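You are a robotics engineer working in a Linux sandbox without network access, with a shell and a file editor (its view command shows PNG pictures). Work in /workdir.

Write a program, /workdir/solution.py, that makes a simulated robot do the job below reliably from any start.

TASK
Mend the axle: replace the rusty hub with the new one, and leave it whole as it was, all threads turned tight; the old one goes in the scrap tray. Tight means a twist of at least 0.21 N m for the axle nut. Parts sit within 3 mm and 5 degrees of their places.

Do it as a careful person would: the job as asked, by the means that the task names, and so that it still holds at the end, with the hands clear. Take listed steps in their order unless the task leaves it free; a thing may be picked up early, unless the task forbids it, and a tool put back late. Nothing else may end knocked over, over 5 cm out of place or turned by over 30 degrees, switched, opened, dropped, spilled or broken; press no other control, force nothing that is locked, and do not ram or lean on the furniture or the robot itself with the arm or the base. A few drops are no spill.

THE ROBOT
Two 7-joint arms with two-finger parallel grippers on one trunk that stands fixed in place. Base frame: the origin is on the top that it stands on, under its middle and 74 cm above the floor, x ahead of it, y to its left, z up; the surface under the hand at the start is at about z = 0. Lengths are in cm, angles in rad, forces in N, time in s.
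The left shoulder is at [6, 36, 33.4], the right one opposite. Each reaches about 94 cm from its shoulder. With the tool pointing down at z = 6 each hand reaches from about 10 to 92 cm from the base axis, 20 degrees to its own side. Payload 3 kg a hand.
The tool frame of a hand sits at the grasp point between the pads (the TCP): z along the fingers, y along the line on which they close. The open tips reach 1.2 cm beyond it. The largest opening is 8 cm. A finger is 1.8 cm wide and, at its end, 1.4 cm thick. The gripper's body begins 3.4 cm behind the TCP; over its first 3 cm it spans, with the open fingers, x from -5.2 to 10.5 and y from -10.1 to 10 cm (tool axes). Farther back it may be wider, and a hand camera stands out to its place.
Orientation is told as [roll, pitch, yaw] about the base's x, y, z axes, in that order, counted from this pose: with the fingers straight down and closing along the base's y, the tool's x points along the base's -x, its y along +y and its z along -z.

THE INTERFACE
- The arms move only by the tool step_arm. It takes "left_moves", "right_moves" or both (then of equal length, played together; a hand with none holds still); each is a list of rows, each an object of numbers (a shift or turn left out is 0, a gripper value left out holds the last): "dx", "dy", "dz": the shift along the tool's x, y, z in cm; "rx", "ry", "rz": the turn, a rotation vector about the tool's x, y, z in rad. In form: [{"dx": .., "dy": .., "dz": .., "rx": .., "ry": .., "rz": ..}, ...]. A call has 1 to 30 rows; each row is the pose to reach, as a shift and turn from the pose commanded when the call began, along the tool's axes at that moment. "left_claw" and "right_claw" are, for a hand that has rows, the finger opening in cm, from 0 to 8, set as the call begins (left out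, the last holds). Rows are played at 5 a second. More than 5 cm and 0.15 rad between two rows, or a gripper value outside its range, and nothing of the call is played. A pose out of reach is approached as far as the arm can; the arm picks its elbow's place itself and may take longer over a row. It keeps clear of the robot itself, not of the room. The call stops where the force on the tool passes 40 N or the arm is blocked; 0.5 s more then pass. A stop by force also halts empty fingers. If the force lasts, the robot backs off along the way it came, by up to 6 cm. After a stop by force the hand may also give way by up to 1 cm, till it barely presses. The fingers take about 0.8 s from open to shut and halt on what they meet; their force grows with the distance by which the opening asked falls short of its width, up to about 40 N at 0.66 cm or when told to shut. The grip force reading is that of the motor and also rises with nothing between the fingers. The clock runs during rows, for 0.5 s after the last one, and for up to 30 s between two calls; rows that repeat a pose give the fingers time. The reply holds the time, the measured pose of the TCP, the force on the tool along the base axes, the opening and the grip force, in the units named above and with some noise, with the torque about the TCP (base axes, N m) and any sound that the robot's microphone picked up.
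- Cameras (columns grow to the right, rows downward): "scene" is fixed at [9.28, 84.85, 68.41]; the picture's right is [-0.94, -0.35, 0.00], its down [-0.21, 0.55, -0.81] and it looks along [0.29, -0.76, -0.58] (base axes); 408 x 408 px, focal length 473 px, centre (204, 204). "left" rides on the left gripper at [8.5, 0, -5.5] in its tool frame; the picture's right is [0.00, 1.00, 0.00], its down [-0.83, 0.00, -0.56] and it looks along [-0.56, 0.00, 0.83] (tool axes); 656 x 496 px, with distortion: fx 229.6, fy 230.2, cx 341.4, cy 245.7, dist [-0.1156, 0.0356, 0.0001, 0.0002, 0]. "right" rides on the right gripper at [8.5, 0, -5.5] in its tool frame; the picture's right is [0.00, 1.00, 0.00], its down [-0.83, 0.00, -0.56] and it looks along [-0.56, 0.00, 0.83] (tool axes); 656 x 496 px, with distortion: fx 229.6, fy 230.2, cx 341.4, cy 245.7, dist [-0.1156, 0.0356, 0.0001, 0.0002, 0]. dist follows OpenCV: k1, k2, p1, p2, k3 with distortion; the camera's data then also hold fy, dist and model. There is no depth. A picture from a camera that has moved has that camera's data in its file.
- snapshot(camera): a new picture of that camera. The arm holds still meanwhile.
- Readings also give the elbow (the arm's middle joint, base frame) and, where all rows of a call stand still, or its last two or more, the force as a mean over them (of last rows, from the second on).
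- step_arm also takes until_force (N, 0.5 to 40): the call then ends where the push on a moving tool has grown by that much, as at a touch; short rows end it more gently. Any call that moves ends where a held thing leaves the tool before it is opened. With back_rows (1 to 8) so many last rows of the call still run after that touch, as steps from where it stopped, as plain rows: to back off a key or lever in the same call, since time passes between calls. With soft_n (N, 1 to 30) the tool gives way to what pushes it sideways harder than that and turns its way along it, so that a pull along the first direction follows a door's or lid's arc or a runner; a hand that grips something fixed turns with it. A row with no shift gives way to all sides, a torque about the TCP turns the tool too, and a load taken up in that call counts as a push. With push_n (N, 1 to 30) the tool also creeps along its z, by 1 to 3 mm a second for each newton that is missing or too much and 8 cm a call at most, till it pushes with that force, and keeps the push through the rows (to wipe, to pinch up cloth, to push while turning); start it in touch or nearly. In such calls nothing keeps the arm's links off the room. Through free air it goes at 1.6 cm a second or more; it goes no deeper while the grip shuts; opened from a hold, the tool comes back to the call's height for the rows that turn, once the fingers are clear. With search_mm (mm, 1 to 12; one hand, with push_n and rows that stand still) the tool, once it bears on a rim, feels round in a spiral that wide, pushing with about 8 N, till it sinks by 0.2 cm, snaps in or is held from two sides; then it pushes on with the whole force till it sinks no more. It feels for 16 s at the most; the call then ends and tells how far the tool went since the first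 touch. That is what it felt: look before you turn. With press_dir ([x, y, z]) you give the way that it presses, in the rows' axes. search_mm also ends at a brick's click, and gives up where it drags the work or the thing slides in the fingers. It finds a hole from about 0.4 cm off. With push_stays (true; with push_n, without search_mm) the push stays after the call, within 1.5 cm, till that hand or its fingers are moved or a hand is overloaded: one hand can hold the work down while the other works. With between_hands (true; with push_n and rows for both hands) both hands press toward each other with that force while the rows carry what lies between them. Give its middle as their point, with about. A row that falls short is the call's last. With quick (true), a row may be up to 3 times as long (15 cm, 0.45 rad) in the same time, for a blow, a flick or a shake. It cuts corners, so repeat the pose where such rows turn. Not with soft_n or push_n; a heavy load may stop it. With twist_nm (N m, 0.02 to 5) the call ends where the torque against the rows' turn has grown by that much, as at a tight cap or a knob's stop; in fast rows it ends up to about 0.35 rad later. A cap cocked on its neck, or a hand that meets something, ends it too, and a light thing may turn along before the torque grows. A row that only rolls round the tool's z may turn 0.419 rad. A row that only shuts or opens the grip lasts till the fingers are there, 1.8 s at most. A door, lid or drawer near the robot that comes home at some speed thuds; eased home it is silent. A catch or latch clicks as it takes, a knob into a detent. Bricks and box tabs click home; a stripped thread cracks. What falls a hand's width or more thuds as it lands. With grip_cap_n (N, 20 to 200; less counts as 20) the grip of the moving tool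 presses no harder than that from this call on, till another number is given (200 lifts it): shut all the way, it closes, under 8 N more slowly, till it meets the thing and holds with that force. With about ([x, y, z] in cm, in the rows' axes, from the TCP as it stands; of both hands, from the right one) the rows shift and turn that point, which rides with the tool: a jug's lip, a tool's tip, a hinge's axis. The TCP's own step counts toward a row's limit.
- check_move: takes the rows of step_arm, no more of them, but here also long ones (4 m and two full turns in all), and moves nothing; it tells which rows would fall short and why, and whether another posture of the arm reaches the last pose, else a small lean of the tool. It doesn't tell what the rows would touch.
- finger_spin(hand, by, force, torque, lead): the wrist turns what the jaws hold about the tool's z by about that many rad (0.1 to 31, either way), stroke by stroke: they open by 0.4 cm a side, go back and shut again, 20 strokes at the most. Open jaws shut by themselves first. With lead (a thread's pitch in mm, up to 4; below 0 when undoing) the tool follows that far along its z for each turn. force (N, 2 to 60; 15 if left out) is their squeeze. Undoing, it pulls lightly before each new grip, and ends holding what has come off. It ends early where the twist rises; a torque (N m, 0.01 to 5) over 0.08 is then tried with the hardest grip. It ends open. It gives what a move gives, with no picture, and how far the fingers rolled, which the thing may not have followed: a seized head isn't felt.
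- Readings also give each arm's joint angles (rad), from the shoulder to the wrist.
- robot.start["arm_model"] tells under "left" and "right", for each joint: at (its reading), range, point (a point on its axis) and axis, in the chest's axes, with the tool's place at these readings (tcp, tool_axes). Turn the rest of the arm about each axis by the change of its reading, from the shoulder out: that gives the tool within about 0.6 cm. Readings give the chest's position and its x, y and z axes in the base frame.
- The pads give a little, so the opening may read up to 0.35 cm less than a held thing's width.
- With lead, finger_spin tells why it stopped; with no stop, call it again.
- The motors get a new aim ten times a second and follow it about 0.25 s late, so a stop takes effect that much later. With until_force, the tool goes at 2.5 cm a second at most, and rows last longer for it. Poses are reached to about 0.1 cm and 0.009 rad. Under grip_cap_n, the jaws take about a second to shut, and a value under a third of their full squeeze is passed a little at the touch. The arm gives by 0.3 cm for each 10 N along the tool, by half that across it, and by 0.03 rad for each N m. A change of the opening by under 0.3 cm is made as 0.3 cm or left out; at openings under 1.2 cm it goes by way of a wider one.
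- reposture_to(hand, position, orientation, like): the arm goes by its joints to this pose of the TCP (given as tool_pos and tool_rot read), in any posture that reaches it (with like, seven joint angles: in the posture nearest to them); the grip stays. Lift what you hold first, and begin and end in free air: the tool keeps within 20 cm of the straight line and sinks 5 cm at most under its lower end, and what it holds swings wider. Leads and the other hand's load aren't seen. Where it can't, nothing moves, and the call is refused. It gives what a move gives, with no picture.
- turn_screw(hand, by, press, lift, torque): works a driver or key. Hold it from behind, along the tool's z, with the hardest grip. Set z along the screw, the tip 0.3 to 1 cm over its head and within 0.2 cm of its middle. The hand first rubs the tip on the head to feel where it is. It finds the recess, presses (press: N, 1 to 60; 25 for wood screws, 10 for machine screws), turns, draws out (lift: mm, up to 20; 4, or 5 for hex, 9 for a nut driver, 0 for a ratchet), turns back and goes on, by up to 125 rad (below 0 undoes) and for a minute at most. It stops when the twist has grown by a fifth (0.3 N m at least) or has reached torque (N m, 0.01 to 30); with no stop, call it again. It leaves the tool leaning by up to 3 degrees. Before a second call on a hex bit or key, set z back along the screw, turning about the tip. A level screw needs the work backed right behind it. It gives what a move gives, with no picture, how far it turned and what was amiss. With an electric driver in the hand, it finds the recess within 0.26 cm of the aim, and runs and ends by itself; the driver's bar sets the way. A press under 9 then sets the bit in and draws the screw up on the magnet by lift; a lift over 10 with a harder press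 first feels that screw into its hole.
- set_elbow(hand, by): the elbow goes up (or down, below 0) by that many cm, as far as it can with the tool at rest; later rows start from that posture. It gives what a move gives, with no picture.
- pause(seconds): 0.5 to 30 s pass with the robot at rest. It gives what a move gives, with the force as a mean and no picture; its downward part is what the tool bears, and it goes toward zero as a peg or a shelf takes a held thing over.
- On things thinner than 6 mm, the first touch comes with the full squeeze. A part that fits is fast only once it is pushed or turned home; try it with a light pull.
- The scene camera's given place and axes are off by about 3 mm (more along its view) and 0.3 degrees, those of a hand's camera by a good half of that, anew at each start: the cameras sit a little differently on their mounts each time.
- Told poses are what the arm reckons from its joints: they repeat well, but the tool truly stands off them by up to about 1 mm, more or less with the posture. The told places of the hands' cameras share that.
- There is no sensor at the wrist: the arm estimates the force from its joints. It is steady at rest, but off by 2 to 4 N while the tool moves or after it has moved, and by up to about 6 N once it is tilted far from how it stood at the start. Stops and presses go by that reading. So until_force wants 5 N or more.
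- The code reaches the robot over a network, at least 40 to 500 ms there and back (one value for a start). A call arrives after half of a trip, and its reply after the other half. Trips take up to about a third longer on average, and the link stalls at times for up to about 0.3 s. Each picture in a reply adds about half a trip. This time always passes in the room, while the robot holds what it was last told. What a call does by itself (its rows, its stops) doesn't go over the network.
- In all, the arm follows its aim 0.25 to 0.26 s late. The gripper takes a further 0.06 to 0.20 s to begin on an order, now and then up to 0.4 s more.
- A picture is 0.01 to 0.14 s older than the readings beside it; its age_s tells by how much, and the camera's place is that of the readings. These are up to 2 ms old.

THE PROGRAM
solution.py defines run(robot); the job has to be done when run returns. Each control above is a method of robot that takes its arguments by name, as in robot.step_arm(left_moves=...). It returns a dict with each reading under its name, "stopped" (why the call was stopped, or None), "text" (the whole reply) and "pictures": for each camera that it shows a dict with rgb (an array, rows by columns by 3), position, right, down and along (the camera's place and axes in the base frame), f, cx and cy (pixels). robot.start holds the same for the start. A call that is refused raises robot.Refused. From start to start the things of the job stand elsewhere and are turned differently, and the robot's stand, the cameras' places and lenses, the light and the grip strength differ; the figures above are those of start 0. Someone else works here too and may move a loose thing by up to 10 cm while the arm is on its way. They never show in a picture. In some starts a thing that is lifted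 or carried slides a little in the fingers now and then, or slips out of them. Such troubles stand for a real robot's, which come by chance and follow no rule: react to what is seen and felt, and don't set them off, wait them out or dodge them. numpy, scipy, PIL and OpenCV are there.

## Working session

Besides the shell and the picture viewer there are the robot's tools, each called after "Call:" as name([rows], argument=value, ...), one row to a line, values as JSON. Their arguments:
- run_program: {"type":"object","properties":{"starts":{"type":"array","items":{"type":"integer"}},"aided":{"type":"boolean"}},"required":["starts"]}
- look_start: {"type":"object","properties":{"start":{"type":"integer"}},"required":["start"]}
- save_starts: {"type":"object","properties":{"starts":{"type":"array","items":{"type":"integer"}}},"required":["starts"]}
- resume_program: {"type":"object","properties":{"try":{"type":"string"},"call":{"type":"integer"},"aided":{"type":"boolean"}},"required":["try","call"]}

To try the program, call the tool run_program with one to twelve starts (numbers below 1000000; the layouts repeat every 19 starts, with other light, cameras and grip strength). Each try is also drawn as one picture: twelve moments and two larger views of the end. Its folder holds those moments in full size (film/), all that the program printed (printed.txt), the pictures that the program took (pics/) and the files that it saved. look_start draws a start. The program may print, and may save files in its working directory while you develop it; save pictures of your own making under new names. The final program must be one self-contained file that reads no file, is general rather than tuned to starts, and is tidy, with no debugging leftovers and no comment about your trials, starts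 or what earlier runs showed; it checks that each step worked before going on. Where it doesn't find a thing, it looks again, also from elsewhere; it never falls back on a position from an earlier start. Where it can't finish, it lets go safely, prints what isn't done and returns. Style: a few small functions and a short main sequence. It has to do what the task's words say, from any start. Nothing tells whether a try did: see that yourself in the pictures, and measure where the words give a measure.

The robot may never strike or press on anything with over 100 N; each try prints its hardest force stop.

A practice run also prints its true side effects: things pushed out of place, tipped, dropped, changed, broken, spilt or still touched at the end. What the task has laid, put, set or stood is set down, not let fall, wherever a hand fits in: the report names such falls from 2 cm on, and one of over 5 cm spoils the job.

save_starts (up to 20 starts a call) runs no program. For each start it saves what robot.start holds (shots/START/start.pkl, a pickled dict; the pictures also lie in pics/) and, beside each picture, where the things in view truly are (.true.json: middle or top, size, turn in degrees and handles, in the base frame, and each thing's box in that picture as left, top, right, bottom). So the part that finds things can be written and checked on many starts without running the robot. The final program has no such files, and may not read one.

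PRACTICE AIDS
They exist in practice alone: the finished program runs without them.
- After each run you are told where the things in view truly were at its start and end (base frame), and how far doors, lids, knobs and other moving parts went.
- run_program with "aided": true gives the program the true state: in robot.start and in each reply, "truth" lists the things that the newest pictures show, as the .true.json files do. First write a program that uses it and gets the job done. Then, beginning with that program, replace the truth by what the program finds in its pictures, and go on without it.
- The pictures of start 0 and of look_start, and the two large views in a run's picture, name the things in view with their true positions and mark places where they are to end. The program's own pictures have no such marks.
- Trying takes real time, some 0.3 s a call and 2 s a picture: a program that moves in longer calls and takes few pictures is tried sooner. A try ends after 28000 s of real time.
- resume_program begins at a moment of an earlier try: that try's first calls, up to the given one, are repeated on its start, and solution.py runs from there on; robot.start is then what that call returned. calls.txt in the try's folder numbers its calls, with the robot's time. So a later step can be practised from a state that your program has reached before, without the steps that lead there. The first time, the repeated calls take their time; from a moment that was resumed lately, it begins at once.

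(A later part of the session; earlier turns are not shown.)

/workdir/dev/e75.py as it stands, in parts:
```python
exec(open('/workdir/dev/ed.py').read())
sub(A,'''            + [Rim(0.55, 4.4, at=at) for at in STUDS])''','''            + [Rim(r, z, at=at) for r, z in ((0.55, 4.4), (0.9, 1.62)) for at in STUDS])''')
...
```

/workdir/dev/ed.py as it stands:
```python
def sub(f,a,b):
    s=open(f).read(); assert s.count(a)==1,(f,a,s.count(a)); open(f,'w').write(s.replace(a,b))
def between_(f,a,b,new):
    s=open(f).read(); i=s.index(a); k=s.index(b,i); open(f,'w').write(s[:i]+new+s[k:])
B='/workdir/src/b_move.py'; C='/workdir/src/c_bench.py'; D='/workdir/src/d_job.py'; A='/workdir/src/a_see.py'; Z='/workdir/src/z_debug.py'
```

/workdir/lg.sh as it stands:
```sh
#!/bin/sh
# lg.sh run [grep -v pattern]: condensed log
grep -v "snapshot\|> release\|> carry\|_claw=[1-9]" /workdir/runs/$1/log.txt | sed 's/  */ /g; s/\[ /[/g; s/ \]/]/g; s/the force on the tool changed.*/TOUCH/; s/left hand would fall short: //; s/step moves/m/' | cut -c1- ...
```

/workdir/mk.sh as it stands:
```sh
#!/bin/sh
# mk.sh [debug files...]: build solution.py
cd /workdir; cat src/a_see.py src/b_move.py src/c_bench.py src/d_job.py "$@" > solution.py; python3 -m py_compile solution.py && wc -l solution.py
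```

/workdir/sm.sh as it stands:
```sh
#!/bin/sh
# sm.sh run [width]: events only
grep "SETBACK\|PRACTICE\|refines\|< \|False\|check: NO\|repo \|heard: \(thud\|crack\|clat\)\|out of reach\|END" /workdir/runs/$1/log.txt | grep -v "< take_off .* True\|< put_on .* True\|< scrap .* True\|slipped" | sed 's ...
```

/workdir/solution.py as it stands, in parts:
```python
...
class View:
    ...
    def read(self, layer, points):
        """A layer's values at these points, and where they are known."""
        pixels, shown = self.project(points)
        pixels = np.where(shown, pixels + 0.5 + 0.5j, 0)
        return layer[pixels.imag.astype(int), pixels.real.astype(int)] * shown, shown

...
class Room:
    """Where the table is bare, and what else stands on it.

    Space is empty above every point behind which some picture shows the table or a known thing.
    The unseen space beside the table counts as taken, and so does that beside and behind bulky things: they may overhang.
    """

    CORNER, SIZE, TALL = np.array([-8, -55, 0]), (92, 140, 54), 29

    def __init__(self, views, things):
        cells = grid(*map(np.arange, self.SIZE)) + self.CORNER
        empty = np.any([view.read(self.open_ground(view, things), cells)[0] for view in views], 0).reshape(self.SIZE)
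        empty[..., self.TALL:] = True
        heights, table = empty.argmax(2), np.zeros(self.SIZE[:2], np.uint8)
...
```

Call:
run_program(starts=[187,176,152,155,158,159,160,161,163,183,185,188])

```text
start 187: the program ran to its end; ended at 740 s after 219 calls; force stops 0; side effects: none; picture: runs/046_start187/film.png
truly, at the start (base frame, cm): new hub middle [34.7, 38.3, 2.6], turned -39.0 degrees; dust cap middle [35.0, 9.0, 13.7], turned -90.0 degrees; rusty hub middle [35.0, 9.0, 8.8], turned -90.0 degrees; scrap tray top [40.1, -18.9, 0.4], turned -91.0 degrees; wheel hub leaflet middle [60.8, 41.8, 13.3], turned -98.0 degrees; rust loosener can middle [68.0, -34.0, 11.0], turned -110.0 degrees; brake cleaner can middle [69.0, -43.0, 9.8], turned -78.0 degrees
truly, at the end (base frame, cm): new hub middle [35.0, 9.0, 8.8], turned -92.0 degrees; dust cap middle [35.0, 9.0, 13.7], turned -80.0 degrees; rusty hub middle [40.1, -19.0, 3.0], turned -79.0 degrees; scrap tray top [40.1, -18.9, 0.4], turned -91.0 degrees; scrap tray middle [40.1, -18.9, 1.8], turned -91.0 degrees
nut: it slipped out of the fingers
The axle is mended.

start 176: the program ran to its end; ended at 770 s after 220 calls; force stops 0; side effects: none; picture: runs/046_start176/film.png
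truly, at the start (base frame, cm): new hub middle [44.6, 18.3, 2.6], turned -105.0 degrees; dust cap middle [27.6, 6.4, 13.7], turned -135.0 degrees; rusty hub middle [27.6, 6.4, 8.8], turned -135.0 degrees; scrap tray top [24.2, -17.2, 0.4], turned -100.0 degrees; wheel hub leaflet middle [63.6, 4.7, 13.3], turned -133.0 degrees; washer fluid pitcher middle [40.3, 58.7, 7.5], turned -130.0 degrees
truly, at the end (base frame, cm): new hub middle [27.6, 6.4, 8.8], turned -47.0 degrees; dust cap middle [27.6, 6.4, 13.7], turned -146.0 degrees; rusty hub middle [24.2, -17.3, 3.0], turned -145.0 degrees; scrap tray top [24.2, -17.2, 0.4], turned -100.0 degrees; scrap tray middle [24.2, -17.2, 1.8], turned -100.0 degrees; wheel hub leaflet middle [63.6, 4.7, 13.3], turned -133.0 degrees; rust loosener can middle [20.5, -47.4, 11.0], turned -155.0 degrees; brake cleaner can middle [14.9, -54.4, 9.8], turned -123.0 degrees
The axle is mended.

start 152: the program ran to its end; ended at 655 s after 197 calls; force stops 0; side effects: none; picture: runs/046_start152/film.png
truly, at the start (base frame, cm): new hub middle [38.3, 37.5, 2.6], turned 101.0 degrees; dust cap middle [35.0, 14.0, 13.7], turned -90.0 degrees; rusty hub middle [35.0, 14.0, 8.8], turned -90.0 degrees; wheel hub leaflet middle [62.7, 27.0, 13.3], turned -88.0 degrees; rust loosener can middle [68.0, -29.0, 11.0], turned -110.0 degrees
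truly, at the end (base frame, cm): new hub middle [35.0, 14.0, 8.8], turned 91.0 degrees; dust cap middle [35.0, 14.0, 13.7], turned -79.0 degrees; rusty hub middle [26.4, -10.0, 3.0], turned -79.0 degrees; scrap tray top [26.4, -10.0, 0.4], turned -105.0 degrees; wheel hub leaflet middle [62.7, 27.0, 13.3], turned -88.0 degrees; scrap tray middle [26.4, -10.0, 1.8], turned -105.0 degrees
The axle is mended.

start 155: the program ran to its end; ended at 654 s after 197 calls; force stops 0; side effects: none; picture: runs/046_start155/film.png
truly, at the start (base frame, cm): new hub middle [24.3, 32.6, 2.6], turned -122.0 degrees; dust cap middle [30.0, 9.0, 13.7], turned -90.0 degrees; rusty hub middle [30.0, 9.0, 8.8], turned -90.0 degrees; scrap tray top [41.4, -12.4, 0.4], turned -96.0 degrees; wheel hub leaflet middle [52.3, 32.9, 13.3], turned -85.0 degrees; scrap tray middle [41.4, -12.4, 1.8], turned -96.0 degrees; rust loosener can middle [63.0, -34.0, 11.0], turned -110.0 degrees
truly, at the end (base frame, cm): new hub middle [30.0, 9.0, 8.8], turned 179.0 degrees; dust cap middle [30.0, 9.0, 13.7], turned -79.0 degrees; rusty hub middle [41.4, -12.4, 3.0], turned -79.0 degrees; scrap tray top [41.4, -12.4, 0.4], turned -96.0 degrees; scrap tray middle [41.4, -12.4, 1.8], turned -96.0 degrees; wheel hub leaflet middle [52.3, 32.9, 13.3], turned -85.0 degrees
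The axle is mended.

start 158: the program ran to its end; ended at 685 s after 205 calls; force stops 0; side effects: none; picture: runs/046_start158/film.png
truly, at the start (base frame, cm): new hub middle [35.5, 29.2, 2.6], turned -89.0 degrees; dust cap middle [30.0, 9.0, 13.7], turned -90.0 degrees; rusty hub middle [30.0, 9.0, 8.8], turned -90.0 degrees; wheel hub leaflet middle [57.4, 33.7, 13.3], turned -96.0 degrees; rust loosener can middle [63.0, -34.0, 11.0], turned -110.0 degrees
truly, at the end (base frame, cm): new hub middle [30.0, 9.0, 8.8], turned -89.0 degrees; dust cap middle [30.0, 9.0, 13.7], turned -83.0 degrees; rusty hub middle [25.2, -15.9, 3.0], turned -57.0 degrees; scrap tray top [25.2, -15.8, 0.4], turned -60.0 degrees; scrap tray middle [25.2, -15.8, 1.8], turned -60.0 degrees; wheel hub leaflet middle [57.4, 33.7, 13.3], turned -96.0 degrees
The axle is mended.

start 159: the program ran to its end; ended at 647 s after 195 calls; force stops 0; side effects: none; picture: runs/046_start159/film.png
truly, at the start (base frame, cm): new hub middle [29.5, 34.3, 2.6], turned 39.0 degrees; dust cap middle [30.0, 9.0, 13.7], turned -90.0 degrees; rusty hub middle [30.0, 9.0, 8.8], turned -90.0 degrees; scrap tray top [35.9, -15.4, 0.4], turned -102.0 degrees; wheel hub leaflet middle [55.4, 32.7, 13.3], turned -94.0 degrees; rust loosener can middle [63.0, -34.0, 11.0], turned -110.0 degrees; scrap tray middle [35.9, -15.4, 1.8], turned -102.0 degrees
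truly, at the end (base frame, cm): new hub middle [30.0, 9.0, 8.8], turned 1.0 degrees; dust cap middle [30.0, 9.0, 13.7], turned -101.0 degrees; rusty hub middle [36.0, -15.4, 3.0], turned -81.0 degrees; scrap tray top [35.9, -15.4, 0.4], turned -102.0 degrees; scrap tray middle [35.9, -15.4, 1.8], turned -102.0 degrees; wheel hub leaflet middle [55.4, 32.7, 13.3], turned -94.0 degrees
The axle is mended.

start 160: the program ran to its end; ended at 672 s after 209 calls; force stops 0; side effects: none; picture: runs/046_start160/film.png
truly, at the start (base frame, cm): new hub middle [17.5, 20.6, 2.6], turned 36.0 degrees; dust cap middle [35.0, 14.0, 13.7], turned -90.0 degrees; rusty hub middle [35.0, 14.0, 8.8], turned -90.0 degrees; scrap tray top [32.5, -15.8, 0.4], turned -91.0 degrees; wheel hub leaflet middle [61.5, 40.9, 13.3], turned -83.0 degrees; rust loosener can middle [68.0, -29.0, 11.0], turned -110.0 degrees; scrap tray middle [32.5, -15.8, 1.8], turned -91.0 degrees
truly, at the end (base frame, cm): new hub middle [35.0, 14.0, 8.8], turned 88.0 degrees; dust cap middle [35.0, 14.0, 13.7], turned -46.0 degrees; rusty hub middle [32.5, -15.8, 3.0], turned -146.0 degrees; scrap tray top [32.5, -15.8, 0.4], turned -91.0 degrees; scrap tray middle [32.5, -15.8, 1.8], turned -91.0 degrees; wheel hub leaflet middle [61.5, 40.9, 13.3], turned -83.0 degrees
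The axle is mended.

start 161: the program ran to its end; ended at 737 s after 247 calls; force stops 0; side effects: none; picture: runs/046_start161/film.png
truly, at the start (base frame, cm): new hub middle [33.5, 40.9, 2.6], turned 100.0 degrees; dust cap middle [30.0, 19.0, 13.7], turned -90.0 degrees; rusty hub middle [30.0, 19.0, 8.8], turned -90.0 degrees; scrap tray top [19.9, -10.1, 0.4], turned -121.0 degrees; wheel hub leaflet middle [56.3, 30.8, 13.3], turned -89.0 degrees; rust loosener can middle [63.0, -24.0, 11.0], turned -110.0 degrees
truly, at the end (base frame, cm): new hub middle [30.0, 19.0, 8.8], turned -91.0 degrees; dust cap middle [30.0, 19.0, 13.7], turned -79.0 degrees; rusty hub middle [19.9, -10.3, 3.0], turned -55.0 degrees; scrap tray top [19.9, -10.1, 0.4], turned -121.0 degrees; wheel hub leaflet middle [56.3, 30.8, 13.3], turned -89.0 degrees; scrap tray middle [19.9, -10.1, 1.8], turned -121.0 degrees
new hub: the hand cannot get to its place
The axle is mended.

start 163: the program ran to its end; ended at 765 s after 219 calls; force stops 0; side effects: none; picture: runs/046_start163/film.png
truly, at the start (base frame, cm): new hub middle [32.0, 32.1, 2.6], turned 7.0 degrees; dust cap middle [35.0, 14.0, 13.7], turned -90.0 degrees; rusty hub middle [35.0, 14.0, 8.8], turned -90.0 degrees; scrap tray top [24.1, -15.2, 0.4], turned -120.0 degrees; wheel hub leaflet middle [58.5, 48.4, 13.3], turned -89.0 degrees; rust loosener can middle [68.0, -29.0, 11.0], turned -110.0 degrees
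truly, at the end (base frame, cm): new hub middle [35.0, 14.0, 8.8], turned 88.0 degrees; dust cap middle [35.0, 14.0, 13.7], turned -78.0 degrees; rusty hub middle [24.0, -15.3, 3.0], turned -146.0 degrees; scrap tray top [24.1, -15.2, 0.4], turned -120.0 degrees; scrap tray middle [24.1, -15.2, 1.8], turned -120.0 degrees; wheel hub leaflet middle [58.5, 48.4, 13.3], turned -89.0 degrees
The axle is mended.

start 183: the program ran to its end; ended at 860 s after 243 calls; force stops 0; side effects: none; picture: runs/046_start183/film.png
truly, at the start (base frame, cm): new hub middle [38.2, 48.4, 2.6], turned 155.0 degrees; dust cap middle [35.0, 14.0, 13.7], turned -90.0 degrees; rusty hub middle [35.0, 14.0, 8.8], turned -90.0 degrees; scrap tray top [22.5, -9.5, 0.4], turned -84.0 degrees; wheel hub leaflet middle [60.0, 42.1, 13.3], turned -92.0 degrees
truly, at the end (base frame, cm): new hub middle [35.0, 14.0, 8.8], turned 87.0 degrees; dust cap middle [35.0, 14.0, 13.7], turned -75.0 degrees; rusty hub middle [22.5, -9.6, 3.0], turned -145.0 degrees; scrap tray top [22.5, -9.5, 0.4], turned -84.0 degrees; scrap tray middle [22.5, -9.5, 1.8], turned -84.0 degrees; wheel hub leaflet middle [60.0, 42.1, 13.3], turned -92.0 degrees
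nut: it slipped out of the fingers
The axle is mended.

start 185: the program ran to its end; ended at 910 s after 305 calls; force stops 0; side effects: none; picture: runs/046_start185/film.png
truly, at the start (base frame, cm): new hub middle [38.1, 27.4, 2.6], turned 88.0 degrees; dust cap middle [35.0, 9.0, 13.7], turned -90.0 degrees; rusty hub middle [35.0, 9.0, 8.8], turned -90.0 degrees; scrap tray top [31.8, -19.7, 0.4], turned -77.0 degrees; rust loosener can middle [68.0, -34.0, 11.0], turned -110.0 degrees; wheel hub leaflet middle [57.0, 28.6, 13.3], turned -91.0 degrees; brake cleaner can middle [69.0, -43.0, 9.8], turned -78.0 degrees; scrap tray middle [31.8, -19.7, 1.8], turned -77.0 degrees
truly, at the end (base frame, cm): new hub middle [35.0, 9.0, 8.8], turned 90.0 degrees; dust cap middle [35.0, 9.0, 13.7], turned -78.0 degrees; rusty hub middle [31.8, -19.7, 3.0], turned -11.0 degrees; scrap tray top [31.8, -19.7, 0.4], turned -77.0 degrees; wheel hub leaflet middle [57.0, 28.6, 13.3], turned -91.0 degrees; scrap tray middle [31.8, -19.7, 1.8], turned -77.0 degrees
new hub: it slipped out of the fingers
new hub: it slipped out of the fingers
The axle is mended.

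start 188: the program ran to its end; ended at 713 s after 218 calls; force stops 0; side effects: none; picture: runs/046_start188/film.png
truly, at the start (base frame, cm): new hub middle [25.5, 31.3, 2.6], turned -37.0 degrees; dust cap middle [35.0, 4.0, 13.7], turned -90.0 degrees; rusty hub middle [35.0, 4.0, 8.8], turned -90.0 degrees; scrap tray top [48.2, -14.6, 0.4], turned -129.0 degrees; rust loosener can middle [68.0, -39.0, 11.0], turned -110.0 degrees; brake cleaner can middle [69.0, -48.0, 9.8], turned -78.0 degrees; wheel hub leaflet middle [59.6, 24.0, 13.3], turned -96.0 degrees; oil bottle middle [68.0, -69.0, 11.2], turned -82.0 degrees
truly, at the end (base frame, cm): new hub middle [35.0, 4.0, 8.8], turned -90.0 degrees; dust cap middle [35.0, 4.0, 13.7], turned -78.0 degrees; rusty hub middle [48.2, -14.6, 3.0], turned -123.0 degrees; scrap tray top [48.2, -14.6, 0.4], turned -129.0 degrees; scrap tray middle [48.2, -14.6, 1.8], turned -129.0 degrees; wheel hub leaflet middle [59.6, 24.0, 13.3], turned -96.0 degrees
new hub: it slipped out of the fingers
The axle is mended.
```

```bash
cd /workdir; ./lg.sh 046_start161 170 | grep -B12 -A32 "cannot get" | grep -v "m=2 \|axle \["; for r in runs/046*; do echo $r $(grep -c "rose to the torque" $r/log.txt) $(grep -c "heard: snap" $r/log.txt) $(grep -c "out of reach" $r/log.txt) $(grep -c "check: NO" $r/log.txt) $(grep -c "> find" $r/log.txt); done
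```

```text
145 406.0 stepR moves=1 [31.93 -60.07 47.9] [0. 0. -0.7] F [1. -1. 1.] op 5.07 
148 410.9 m=16 [33.13 40.89 8.82] [0. 0.65 1.75] F [1. 0. -1.] op 7.98 q [-0.1 -0. -0.3 2.9 1. 0.7 0.4] 
149 410.9 measure new hub True m=0.74 at [33.37 40.88 2.66] yaw 10 tilt 0
151 415.1 m=10 force=8 [33.35 40.78 4.82] [0. 0.65 1.75] F [1. 0. 0.] op 7.98 
152 415.1 measure new hub True m=0.78 at [33.4 40.9 2.61] yaw 10 tilt 0
154 418.3 m=1 _claw=0 [33.42 40.89 4.75] [0. 0.65 1.74] F [0. -1. 0.] op 5.18 
155 419.3 > slide_on new hub 
156 419.3 check: NO row 5 (row 5: the arm would meet the robot's body; short by 3.1 cm and 3.176 rad; another posture of t
157 419.3 check: NO row 2, 3 (row 2: joint 4 at its end (1 is at the shoulder); short by 7.1 cm and 0.052 rad; another pos
157 419.3 SETBACK the hand cannot get to its place
157 419.3 > recover new hub 
158 420.5 > set_down new hub 
160 425.3 m=16 [36.43 59.99 6.22] [0. 0.66 0.99] F [1. -0. -12.] op 5.18 q [-0.3 0.4 -0.4 2.3 0.4 1.1 -0.] 
161 425.3 grip new hub True e=0.72 change [0.05 0.03 0. -0. -0.01 0.01] at [36.38 59.97 4.06] yaw -34 tilt 0
163 428.9 m=14 force=8 [36.56 60.04 4.76] [0. 0.66 0.99] F [-1. -0. -14.] op 5.18 q [-0.3 0.5 -0.4 2.3 0.4 1.1 -0.] TOUCH
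165 431.3 m=4 [36.58 60.05 8.77] [0. 0.66 0.99] F [-0. -1. -2.] op 6.78 
165 431.3 > check new hub 
166 431.3 measure new hub True m=0.73 at [36.48 60.04 2.58] yaw -34 tilt 0
166 431.3 > check new hub 
167 431.3 measure new hub True m=0.73 at [36.48 60.03 2.58] yaw -33 tilt 0
167 431.3 > put_on new hub 
167 431.3 > take new hub at [36.48 60.03 2.58] yaw -33 tilt 0
171 434.4 measure new hub True m=0.72 at [36.45 60.03 2.59] yaw -33 tilt 0
172 437.5 m=10 force=8 [36.53 60.03 4.78] [0. 0.65 0.99] F [1. 0. -1.] op 7.98 
173 437.5 measure new hub True m=0.79 at [36.48 60.03 2.59] yaw -33 tilt 0
174 439.7 m=1 _claw=0 [36.53 60.03 4.79] [0. 0.65 0.99] F [1. 0. -1.] op 5.18 
175 440.8 > slide_on new hub 
177 446.6 m=24 [39.14 33.24 29.96] [0.01 0.65 -0.52] F [-2. -1. -12.] op 5.18 q [0.2 -0.2 -0. 2.4 -0.2 1.6 -0.3] 
178 450.4 m=16 [29.97 18.94 21.3] [-0. 0.65 -1.59] F [-2. 1. -11.] op 5.18 q [0.6 -0.3 0.3 2.7 -0.4 1.2 -0.5] 
179 450.4 grip new hub True e=0.71 change [-0. -0.1 0.02 -0. -0.01 0.] at [29.91 19. 19.09] yaw 179 tilt 0
181 457.1 m=24 force=8 [30.01 18.99 13.43] [0. 0.66 -1.59] F [-4. 1. -11.] op 5.18 q [0.5 -0.1 0.3 2.7 -0.5 1. -0.4] 
182 459.7 m=11 force=8 [30.04 18.98 10.99] [0. 0.66 -1.59] F [-6. 1. -10.] op 5.18 TOUCH
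184 462.3 m=5 [30.07 19.03 18.48] [0. 0.66 -1.59] F [-3. -0. -1.] op 6.78 
184 462.3 > check new hub 
185 462.3 measure new hub True m=0.67 at [29.97 19.09 8.83] yaw 179 tilt 0
185 462.3 < put_on new hub True at [29.97 19.09 8.83] yaw 179 tilt 0 cpu 25
runs/046_start152 1 1 0 0 0
runs/046_start155 1 1 0 0 0
runs/046_start158 1 1 0 0 0
runs/046_start159 1 1 0 0 0
runs/046_start160 1 1 0 0 1
runs/046_start161 1 1 0 7 0
runs/046_start163 1 1 0 0 0
runs/046_start176 1 1 0 0 0
runs/046_start183 1 1 0 0 1
runs/046_start185 1 1 0 6 2
runs/046_start187 1 1 0 0 1
runs/046_start188 1 1 0 0 1
```

```bash
cd /workdir && python3 - <<'E'
exec(open('dev/ed.py').read())
sub(A,'''    The unseen space beside the table counts as taken, and so does that beside and behind bulky things: they may overhang.
''','''    Unseen space counts as taken off the table, and beside and behind bulky things, which may overhang.
''')
E
./mk.sh; awk 'length>120{print FILENAME": "FNR": "length}' solution.py; python3 - <<'E'
import ast,re,collections
s=open('/workdir/solution.py').read(); t=ast.parse(s)
names=[n.name for n in ast.walk(t) if isinstance(n,(ast.FunctionDef,ast.ClassDef))]
for n in t.body:
    if isinstance(n,ast.Assign):
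        for x in ast.walk(n.targets[0]):
            if isinstance(x,ast.Name): names.append(x.id)
    if isinstance(n,(ast.Import,ast.ImportFrom)): names+=[a.asname or a.name for a in n.names]
names+=re.findall(r'self\.(\w+)\s*[,=]',s)
print([n for n in set(names) if len(re.findall(r'\b'+n+r'\b',s))<2])
for f in ast.walk(t):
    if isinstance(f,ast.FunctionDef):
        st=collections.Counter(x.id for x in ast.walk(f) if isinstance(x,ast.Name) and isinstance(x.ctx,ast.Store)); ld={x.id for x in ast.walk(f) if isinstance(x,ast.Name) and isinstance(x.ctx,ast.Load)}
        un=[k for k in list(st)+[a.arg for a in f.args.args] if k not in ld and k not in('_','self')]
        if un: print(f.name,un)
print(sorted(((f.end_lineno-f.lineno+1,f.name) for f in ast.walk(t) if isinstance(f,ast.FunctionDef)),reverse=True)[:8])
E
```

```text
1403 solution.py
['run']
[(34, 'fit'), (21, 'survey'), (21, 'recognise'), (20, 'side_match'), (20, 'reach_for'), (20, 'grasps'), (19, 'put_on'), (19, 'outline')]
```

View /workdir/runs/046_start185/film.png

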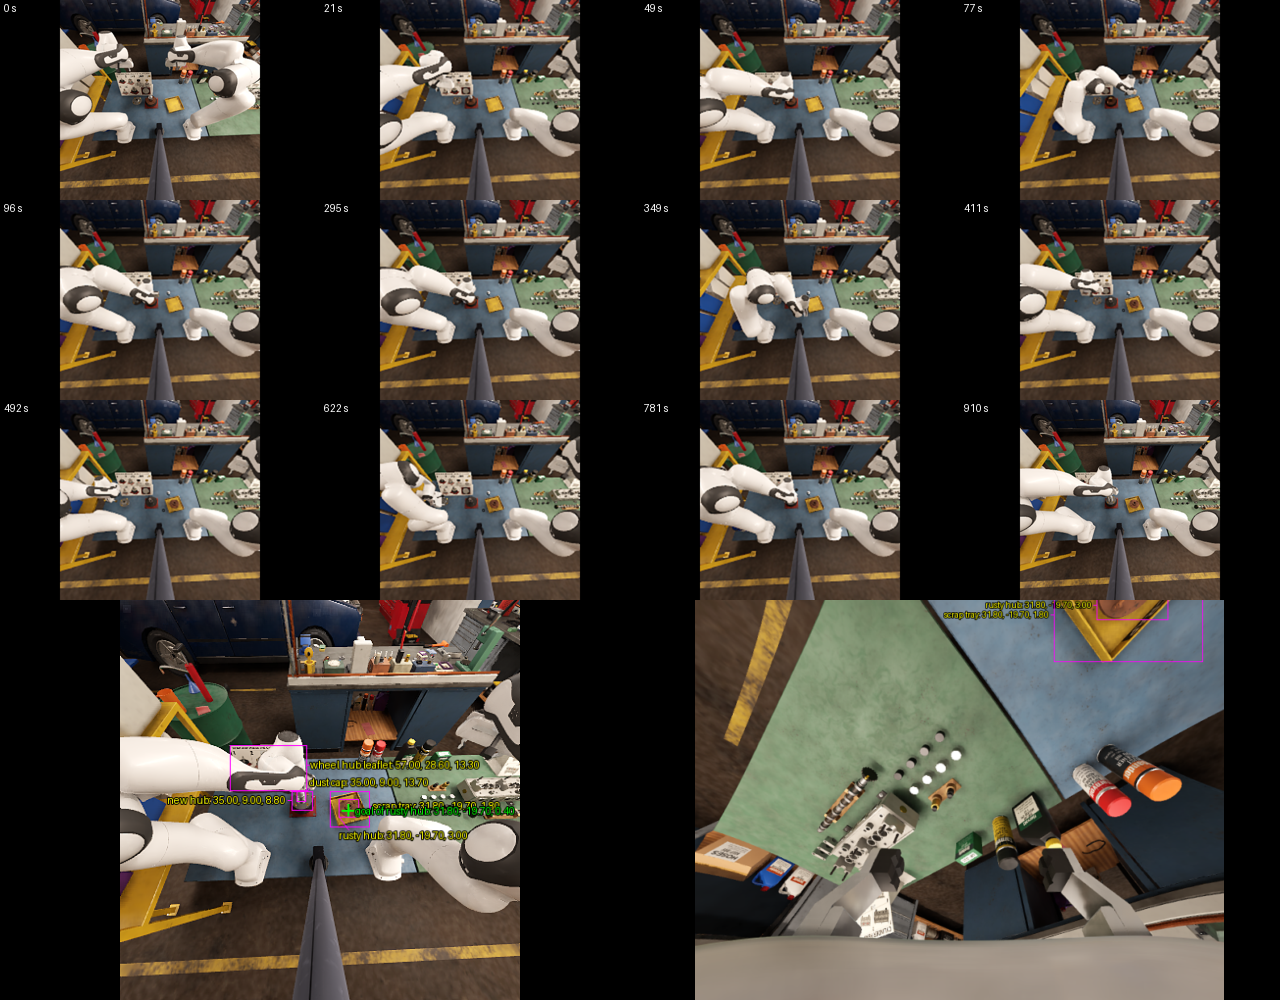

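```bash
cd /workdir && ./mk.sh src/z_debug.py; df -h /workdir | tail -1
```

```text
1474 solution.py
/dev/vda        252G   12G   70G  15% /
```

Call:
run_program(starts=[200,201,202,203,204,205,206,207,208,209,210,211])

```text
start 200: the program ran to its end; ended at 729 s after 229 calls; force stops 0; side effects: none; picture: runs/047_start200/film.png
truly, at the start (base frame, cm): new hub middle [15.7, 11.3, 2.6], turned 114.0 degrees; dust cap middle [35.0, 4.0, 13.7], turned -90.0 degrees; rusty hub middle [35.0, 4.0, 8.8], turned -90.0 degrees; scrap tray top [27.1, -25.7, 0.4], turned -72.0 degrees; rust loosener can middle [68.0, -39.0, 11.0], turned -110.0 degrees; brake cleaner can middle [69.0, -48.0, 9.8], turned -78.0 degrees; wheel hub leaflet middle [53.1, 39.7, 13.3], turned -76.0 degrees; oil bottle middle [68.0, -69.0, 11.2], turned -82.0 degrees
truly, at the end (base frame, cm): new hub middle [35.0, 4.0, 8.8], turned 92.0 degrees; dust cap middle [35.0, 4.0, 13.7], turned -56.0 degrees; rusty hub middle [27.1, -25.6, 3.0], turned -12.0 degrees; scrap tray top [27.1, -25.7, 0.4], turned -72.0 degrees; scrap tray middle [27.1, -25.7, 1.8], turned -72.0 degrees; wheel hub leaflet middle [53.1, 39.7, 13.3], turned -76.0 degrees
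The axle is mended.

start 201: the program ran to its end; ended at 835 s after 285 calls; force stops 0; side effects: none; picture: runs/047_start201/film.png
truly, at the start (base frame, cm): new hub middle [32.0, 32.1, 2.6], turned 7.0 degrees; dust cap middle [35.0, 14.0, 13.7], turned -90.0 degrees; rusty hub middle [35.0, 14.0, 8.8], turned -90.0 degrees; scrap tray top [24.1, -15.2, 0.4], turned -120.0 degrees; wheel hub leaflet middle [58.5, 48.4, 13.3], turned -89.0 degrees
truly, at the end (base frame, cm): new hub middle [35.0, 14.0, 8.8], turned 91.0 degrees; dust cap middle [35.0, 14.0, 13.7], turned -85.0 degrees; rusty hub middle [24.2, -14.9, 3.0], turned -146.0 degrees; scrap tray top [24.1, -15.2, 0.4], turned -120.0 degrees; scrap tray middle [24.1, -15.2, 1.8], turned -120.0 degrees; wheel hub leaflet middle [58.5, 48.4, 13.3], turned -89.0 degrees
spacer: it slipped out of the fingers
spacer: it slipped out of the fingers
spacer: it slipped out of the fingers
The axle is mended.

start 202: the program ran to its end; ended at 1034 s after 364 calls; force stops 1, the hardest at 78 N; side effects: none; picture: runs/047_start202/film.png
truly, at the start (base frame, cm): new hub middle [38.2, 48.4, 2.6], turned 155.0 degrees; dust cap middle [35.0, 14.0, 13.7], turned -90.0 degrees; rusty hub middle [35.0, 14.0, 8.8], turned -90.0 degrees; scrap tray top [22.5, -9.5, 0.4], turned -84.0 degrees; wheel hub leaflet middle [60.0, 42.1, 13.3], turned -92.0 degrees
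truly, at the end (base frame, cm): new hub middle [35.0, 14.0, 8.8], turned -1.0 degrees; dust cap middle [35.0, 14.0, 13.7], turned -58.0 degrees; rusty hub middle [22.5, -9.5, 3.0], turned -149.0 degrees; scrap tray top [22.5, -9.5, 0.4], turned -84.0 degrees; scrap tray middle [22.5, -9.5, 1.8], turned -84.0 degrees; wheel hub leaflet middle [60.6, 42.2, 13.3], turned -91.0 degrees
new hub: it slipped out of the fingers
new hub: it is no longer there
new hub: the arm was stopped (stopped in row 15 (left hand): the force on the tool passed its limit at 78 N (the readings are from after the stop); the commanded pose is now the measured one)
The axle is mended.

start 203: the program ran to its end; ended at 1147 s after 241 calls; force stops 1, the hardest at 40 N; side effects: none; picture: runs/047_start203/film.png
truly, at the start (base frame, cm): new hub middle [28.2, 31.8, 2.6], turned 18.0 degrees; dust cap middle [35.0, 9.0, 13.7], turned -90.0 degrees; rusty hub middle [35.0, 9.0, 8.8], turned -90.0 degrees; scrap tray top [23.8, -14.3, 0.4], turned -68.0 degrees; wheel hub leaflet middle [56.0, 25.6, 13.3], turned -84.0 degrees; rust loosener can middle [68.0, -34.0, 11.0], turned -110.0 degrees
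truly, at the end (base frame, cm): new hub middle [35.0, 9.0, 8.8], turned -2.0 degrees; dust cap middle [35.0, 9.0, 13.7], turned -12.0 degrees; rusty hub middle [23.9, -14.4, 3.0], turned -57.0 degrees; scrap tray top [23.8, -14.3, 0.4], turned -68.0 degrees; wheel hub leaflet middle [56.0, 25.6, 13.3], turned -84.0 degrees; scrap tray middle [23.8, -14.3, 1.8], turned -68.0 degrees
nut: it does not turn as it should (the force on the tool passed its limit at 40 N (the readings are from after the stop); the commanded pose is now the measured one)
The axle is mended.

start 204: the program ran to its end; ended at 750 s after 233 calls; force stops 0; side effects: none; picture: runs/047_start204/film.png
truly, at the start (base frame, cm): new hub middle [38.1, 27.4, 2.6], turned 88.0 degrees; dust cap middle [35.0, 9.0, 13.7], turned -90.0 degrees; rusty hub middle [35.0, 9.0, 8.8], turned -90.0 degrees; scrap tray top [31.8, -19.7, 0.4], turned -77.0 degrees; wheel hub leaflet middle [57.1, 28.6, 13.3], turned -91.0 degrees; rust loosener can middle [68.0, -34.0, 11.0], turned -110.0 degrees; brake cleaner can middle [69.0, -43.0, 9.8], turned -78.0 degrees; scrap tray middle [31.8, -19.7, 1.8], turned -77.0 degrees
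truly, at the end (base frame, cm): new hub middle [35.0, 9.0, 8.8], turned 89.0 degrees; dust cap middle [35.0, 9.0, 13.7], turned -56.0 degrees; rusty hub middle [31.8, -19.7, 3.0], turned -9.0 degrees; scrap tray top [31.8, -19.7, 0.4], turned -77.0 degrees; wheel hub leaflet middle [57.1, 28.6, 13.3], turned -91.0 degrees; scrap tray middle [31.8, -19.7, 1.8], turned -77.0 degrees
spacer: it is no longer there
The axle is mended.

start 205: the program ran to its end; ended at 691 s after 203 calls; force stops 0; side effects: none; picture: runs/047_start205/film.png
truly, at the start (base frame, cm): new hub middle [29.9, 24.9, 2.6], turned 113.0 degrees; dust cap middle [35.0, 4.0, 13.7], turned -90.0 degrees; rusty hub middle [35.0, 4.0, 8.8], turned -90.0 degrees; scrap tray top [41.9, -22.8, 0.4], turned -127.0 degrees; rust loosener can middle [68.0, -39.0, 11.0], turned -110.0 degrees; brake cleaner can middle [69.0, -48.0, 9.8], turned -78.0 degrees; wheel hub leaflet middle [54.7, 22.3, 13.3], turned -93.0 degrees; oil bottle middle [68.0, -69.0, 11.2], turned -82.0 degrees
truly, at the end (base frame, cm): new hub middle [35.0, 4.0, 8.8], turned 91.0 degrees; dust cap middle [35.0, 4.0, 13.7], turned -78.0 degrees; rusty hub middle [41.9, -23.0, 3.0], turned -147.0 degrees; scrap tray top [41.9, -22.8, 0.4], turned -127.0 degrees; wheel hub leaflet middle [54.7, 22.3, 13.3], turned -93.0 degrees; scrap tray middle [41.9, -22.8, 1.8], turned -127.0 degrees
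The axle is mended.

start 206: the program ran to its end; ended at 844 s after 307 calls; force stops 0; side effects: none; picture: runs/047_start206/film.png
truly, at the start (base frame, cm): new hub middle [34.7, 38.3, 2.6], turned -39.0 degrees; dust cap middle [35.0, 9.0, 13.7], turned -90.0 degrees; rusty hub middle [35.0, 9.0, 8.8], turned -90.0 degrees; scrap tray top [40.1, -18.9, 0.4], turned -91.0 degrees; rust loosener can middle [68.0, -34.0, 11.0], turned -110.0 degrees; wheel hub leaflet middle [60.8, 41.8, 13.3], turned -98.0 degrees; scrap tray middle [40.1, -18.9, 1.8], turned -91.0 degrees; brake cleaner can middle [69.0, -43.0, 9.8], turned -78.0 degrees
truly, at the end (base frame, cm): new hub middle [35.0, 9.0, 8.8], turned -92.0 degrees; dust cap middle [35.0, 9.0, 13.7], turned -78.0 degrees; rusty hub middle [40.1, -19.0, 3.0], turned -80.0 degrees; scrap tray top [40.1, -18.9, 0.4], turned -91.0 degrees; scrap tray middle [40.1, -18.9, 1.8], turned -91.0 degrees
spacer: it slipped out of the fingers
spacer: it slipped out of the fingers
spacer: the arm did not get there
The axle is mended.

start 207: the program ran to its end; ended at 754 s after 261 calls; force stops 0; side effects: none; picture: runs/047_start207/film.png
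truly, at the start (base frame, cm): new hub middle [25.5, 31.3, 2.6], turned -37.0 degrees; dust cap middle [35.0, 4.0, 13.7], turned -90.0 degrees; rusty hub middle [35.0, 4.0, 8.8], turned -90.0 degrees; scrap tray top [48.2, -14.6, 0.4], turned -129.0 degrees; rust loosener can middle [68.0, -39.0, 11.0], turned -110.0 degrees; brake cleaner can middle [69.0, -48.0, 9.8], turned -78.0 degrees; wheel hub leaflet middle [59.6, 24.0, 13.3], turned -96.0 degrees; oil bottle middle [68.0, -69.0, 11.2], turned -82.0 degrees
truly, at the end (base frame, cm): new hub middle [35.0, 4.0, 8.8], turned -1.0 degrees; dust cap middle [35.0, 4.0, 13.7], turned -79.0 degrees; rusty hub middle [48.2, -14.5, 3.0], turned -124.0 degrees; scrap tray top [48.2, -14.6, 0.4], turned -129.0 degrees; scrap tray middle [48.2, -14.6, 1.8], turned -129.0 degrees; wheel hub leaflet middle [59.6, 24.0, 13.3], turned -96.0 degrees
new hub: it is no longer there
The axle is mended.

start 208: the program ran to its end; ended at 833 s after 259 calls; force stops 1, the hardest at 40 N; side effects: none; picture: runs/047_start208/film.png
truly, at the start (base frame, cm): new hub middle [11.1, 19.0, 2.6], turned -7.0 degrees; dust cap middle [30.0, 4.0, 13.7], turned -90.0 degrees; rusty hub middle [30.0, 4.0, 8.8], turned -90.0 degrees; scrap tray top [38.4, -17.6, 0.4], turned -87.0 degrees; wheel hub leaflet middle [52.6, 18.4, 13.3], turned -76.0 degrees; rust loosener can middle [63.0, -39.0, 11.0], turned -110.0 degrees
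truly, at the end (base frame, cm): new hub middle [30.0, 4.0, 8.8], turned -92.0 degrees; dust cap middle [30.0, 4.0, 13.7], turned -57.0 degrees; rusty hub middle [38.5, -17.7, 3.0], turned -123.0 degrees; scrap tray top [38.4, -17.6, 0.4], turned -87.0 degrees; wheel hub leaflet middle [52.6, 18.4, 13.3], turned -76.0 degrees; scrap tray middle [38.4, -17.6, 1.8], turned -87.0 degrees
nut: it slipped out of the fingers
nut: it slipped out of the fingers
The axle is mended.

start 209: the program ran to its end; ended at 705 s after 196 calls; force stops 0; side effects: none; picture: runs/047_start209/film.png
truly, at the start (base frame, cm): new hub middle [38.3, 37.5, 2.6], turned 101.0 degrees; dust cap middle [35.0, 14.0, 13.7], turned -90.0 degrees; rusty hub middle [35.0, 14.0, 8.8], turned -90.0 degrees; scrap tray top [26.4, -10.0, 0.4], turned -105.0 degrees; rust loosener can middle [68.0, -29.0, 11.0], turned -110.0 degrees; wheel hub leaflet middle [62.7, 27.0, 13.3], turned -88.0 degrees
truly, at the end (base frame, cm): new hub middle [35.0, 14.0, 8.8], turned 88.0 degrees; dust cap middle [35.0, 14.0, 13.7], turned -78.0 degrees; rusty hub middle [26.4, -10.0, 3.0], turned -79.0 degrees; scrap tray top [26.4, -10.0, 0.4], turned -105.0 degrees; wheel hub leaflet middle [62.7, 27.0, 13.3], turned -88.0 degrees; scrap tray middle [26.4, -10.0, 1.8], turned -105.0 degrees
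The axle is mended.

start 210: the program ran to its end; ended at 800 s after 220 calls; force stops 0; side effects: none; picture: runs/047_start210/film.png
truly, at the start (base frame, cm): new hub middle [26.6, 41.8, 2.6], turned -60.0 degrees; dust cap middle [30.0, 9.0, 13.7], turned -90.0 degrees; rusty hub middle [30.0, 9.0, 8.8], turned -90.0 degrees; wheel hub leaflet middle [52.1, 39.7, 13.3], turned -86.0 degrees; rust loosener can middle [63.0, -34.0, 11.0], turned -110.0 degrees
truly, at the end (base frame, cm): new hub middle [30.0, 9.0, 8.8], turned -93.0 degrees; dust cap middle [30.0, 9.0, 13.7], turned -101.0 degrees; rusty hub middle [19.1, -15.2, 3.0], turned -123.0 degrees; scrap tray top [19.1, -15.2, 0.4], turned -118.0 degrees; scrap tray middle [19.1, -15.2, 1.8], turned -118.0 degrees; wheel hub leaflet middle [52.1, 39.7, 13.3], turned -86.0 degrees
The axle is mended.

start 211: the program ran to its end; ended at 638 s after 189 calls; force stops 0; side effects: none; picture: runs/047_start211/film.png
truly, at the start (base frame, cm): new hub middle [39.6, 33.0, 2.6], turned -24.0 degrees; dust cap middle [35.0, 9.0, 13.7], turned -90.0 degrees; rusty hub middle [35.0, 9.0, 8.8], turned -90.0 degrees; scrap tray top [42.3, -19.9, 0.4], turned -56.0 degrees; rust loosener can middle [68.0, -34.0, 11.0], turned -110.0 degrees; wheel hub leaflet middle [62.2, 38.3, 13.3], turned -91.0 degrees; scrap tray middle [42.3, -19.9, 1.8], turned -56.0 degrees
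truly, at the end (base frame, cm): new hub middle [35.0, 9.0, 8.8], turned -2.0 degrees; dust cap middle [35.0, 9.0, 13.7], turned -79.0 degrees; rusty hub middle [42.3, -20.0, 3.0], turned -123.0 degrees; scrap tray top [42.3, -19.9, 0.4], turned -56.0 degrees; scrap tray middle [42.3, -19.9, 1.8], turned -56.0 degrees; wheel hub leaflet middle [62.2, 38.3, 13.3], turned -91.0 degrees
The axle is mended.
```

```bash
cd /workdir; ./sm.sh 047_start202 150; echo; ./lg.sh 047_start202 190 | grep -B22 -A6 "SETBACK the arm was stopped" | grep -v "axle \["
```

```text
73 repo [60.03 24.01 42.98] [0. 0. -0.] F [-0. -1. 0.] op 6.35 q [-0. -0. 0.2 1.8 0. 1.3 0.2] 
130 < scrap rusty hub False at [22.59 -9.43 2.97] tilt 0
150 step moves=24 [39.91 43.72 30.01] [-0. 0.65 0.98] F [-1. 1. 2.] op 1.78 q [-0.2 -0.2 -0.2 2.4 0.3 1.5 0.5] heard: thud the held thing left the too
162 refines [45. 33. 0.] => 1.11 [45.24 32.81 2.51] 2
162 < find new hub None at [45.24 32.81 2.51] tilt 180
207 refines [43.5 -24. 0.] => 1.24 [43.6 -24.06 2.62] 3
207 < find new hub None at [43.6 -24.06 2.62] tilt 0
210 check: NO left  the arm would meet the robot's body; short by 5.4 cm and 1.431 rad; another posture o
215 measure new hub False m=0.05 at [43.6 -24.06 2.62] tilt 0
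215 SETBACK it is no longer there
217 measure new hub False m=0.03 at [43.6 -24.06 2.62] tilt 0
218 check: NO left  the arm is stretched; short by 2.1 cm and 0.332 rad; another posture of the 
231 refines [36.5 -28. 0.] => 1.23 [36.57 -28.04 2.64] 3
231 < find new hub None at [36.57 -28.04 2.64] tilt 0
232 check: NO left  the arm is stretched; short by 0.6 cm and 0.489 rad; another posture of the arm re
246 SETBACK the arm was stopped (stopped in row 15 (left hand): the force on the tool passed its limit at 78 N (the readings are from after the stop);
265 refines [40. 54. 0.] => 1.17 [40.1 54.05 2.66] 3
265 < find new hub None at [40.1 54.05 2.66] tilt 0
266 check: NO left  joint 2, 7 at its end (1 is at the shoulder); short by 0.2 cm and 1.763 rad; an
284 < put_on new hub False at [39.02 54.53 2.66] tilt 0
364 END cpu 113.740051598

223 625.0 m=13 [32.87 -26.37 15.68] [-0. -0. -0.42] F [0. -1. 1.] op 7.99 q [0.9 0.6 0.3 1.7 -0.2 0.9 0.9] 
226 627.7 m=9 [35.54 -24.11 15.62] [-0. 0. -1.33] F [-2. -1. 1.] op 7.99 
229 632.1 m=17 [40.54 -28.34 15.6] [-0. 0. 3.06] F [-0. -0. 1.] op 7.99 q [0.6 0.9 0.8 1.4 -0.7 1.1 -1.8] 
230 633.5 set_ by=20 [40.54 -28.35 15.6] [-0. 0. 3.06] F [1. 0. 2.] op 7.99 q [0.8 0.8 0.3 1.4 -0.3 1. -2.] 
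231 633.5 refines [36.5 -28. 0.] 0.76/0 0.76/0 0.76/0 0.76/0 0.76/0 0.51/17 0.36/160 0.51/18 0.42/164 0.49/20 0.36/161 => 1.23 [36.57 -28.04 2.64] 3
231 633.5 < find new hub None at [36.57 -28.04 2.64] yaw 11 tilt 0 cpu 87
231 633.5 > put_on new hub 
231 633.5 > take new hub at [36.57 -28.04 2.64] yaw 11 tilt 0
232 633.5 check: NO row 4, 5, 6 (row 4: the arm is stretched; short by 0.6 cm and 0.489 rad; another posture of the arm re
233 633.5 check: NO row 3, 4 (row 3: the arm is stretched; short by 0.9 cm and 0.384 rad; no clear posture reaches the las
235 652.9 m=17 [36.56 -28.01 8.5] [0. -0.14 -1.38] F [1. -0. 2.] op 7.99 q [1.1 0.8 0. 1.7 0.1 0.6 -0.3] 
236 652.9 measure new hub True m=0.77 at [36.6 -28.07 2.64] yaw 11 tilt 0
237 654.4 m=2 [36.57 -28.01 8.48] [-0. -0.14 -1.38] F [1. -0. 2.] op 7.99 
238 657.0 m=10 force=8 [36.57 -28.06 4.82] [-0. -0.14 -1.38] F [1. -1. 3.] op 7.99 
239 657.0 measure new hub True m=0.65 at [36.6 -28.11 2.65] yaw 11 tilt 0
240 659.2 m=1 _claw=0 [36.56 -28.06 4.79] [-0. -0.14 -1.38] F [-2. 0. 3.] op 5.18 
241 660.2 m=2 [36.57 -28.03 6.23] [-0. -0.14 -1.38] F [0. -0. -11.] op 5.18 
241 660.2 > set_down new hub 
243 667.3 m=24 [55.04 -0.52 20.66] [-0. -0.14 -1.26] F [1. -1. -11.] op 5.18 q [0.7 0.3 -0. 2.1 0.2 0.7 -0.8] 
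244 672.7 m=24 [56.69 28.04 35.27] [-0. -0.14 -1.15] F [1. -2. -10.] op 5.18 q [0.4 -0.2 -0.3 2.2 0.1 1. -1.1] 
245 678.1 m=24 [45.32 49.49 33.72] [-0. -0.14 -1.03] F [1. -1. -8.] op 5.18 q [0.2 -0.5 -0.5 2.5 -0.1 1. -1.3] 
246 681.9 m=15 [39.34 54.72 6.52] [0.01 -0.14 -0.99] F [5. 2. 10.] op 3.04 q [0.3 0.2 -0.7 2.7 0.9 0.4 -2.3] the force on the tool passed its limit at 78 N (the readings
246 681.9 SETBACK the arm was stopped (stopped in row 15 (left hand): the force on the tool passed its limit at 78 N (the readings are from after the stop); the commanded pose is now the mea
246 681.9 > recover new hub 
248 684.6 m=3 [39.25 54.66 10.39] [0.01 -0.14 -0.99] F [0. 0. 0.] op 4.74 
248 684.6 > find new hub 
251 691.4 m=24 [39.1 57.16 26.] [0. 0.6 1.71] F [0. 0. 2.] op 8.0 q [0. -0.2 -0.8 2.5 0.4 1.2 0.8] 
252 692.2 m=1 [39.09 57.16 25.98] [0. 0.6 1.71] F [0. 0. 2.] op 8.0 
255 698.1 m=13 [38.46 50.31 15.59] [0. 0.01 1.19] F [0. 1. 2.] op 8.0 q [-0. -0.2 -0.4 2.9 -0.2 0.5 0.9] 
```

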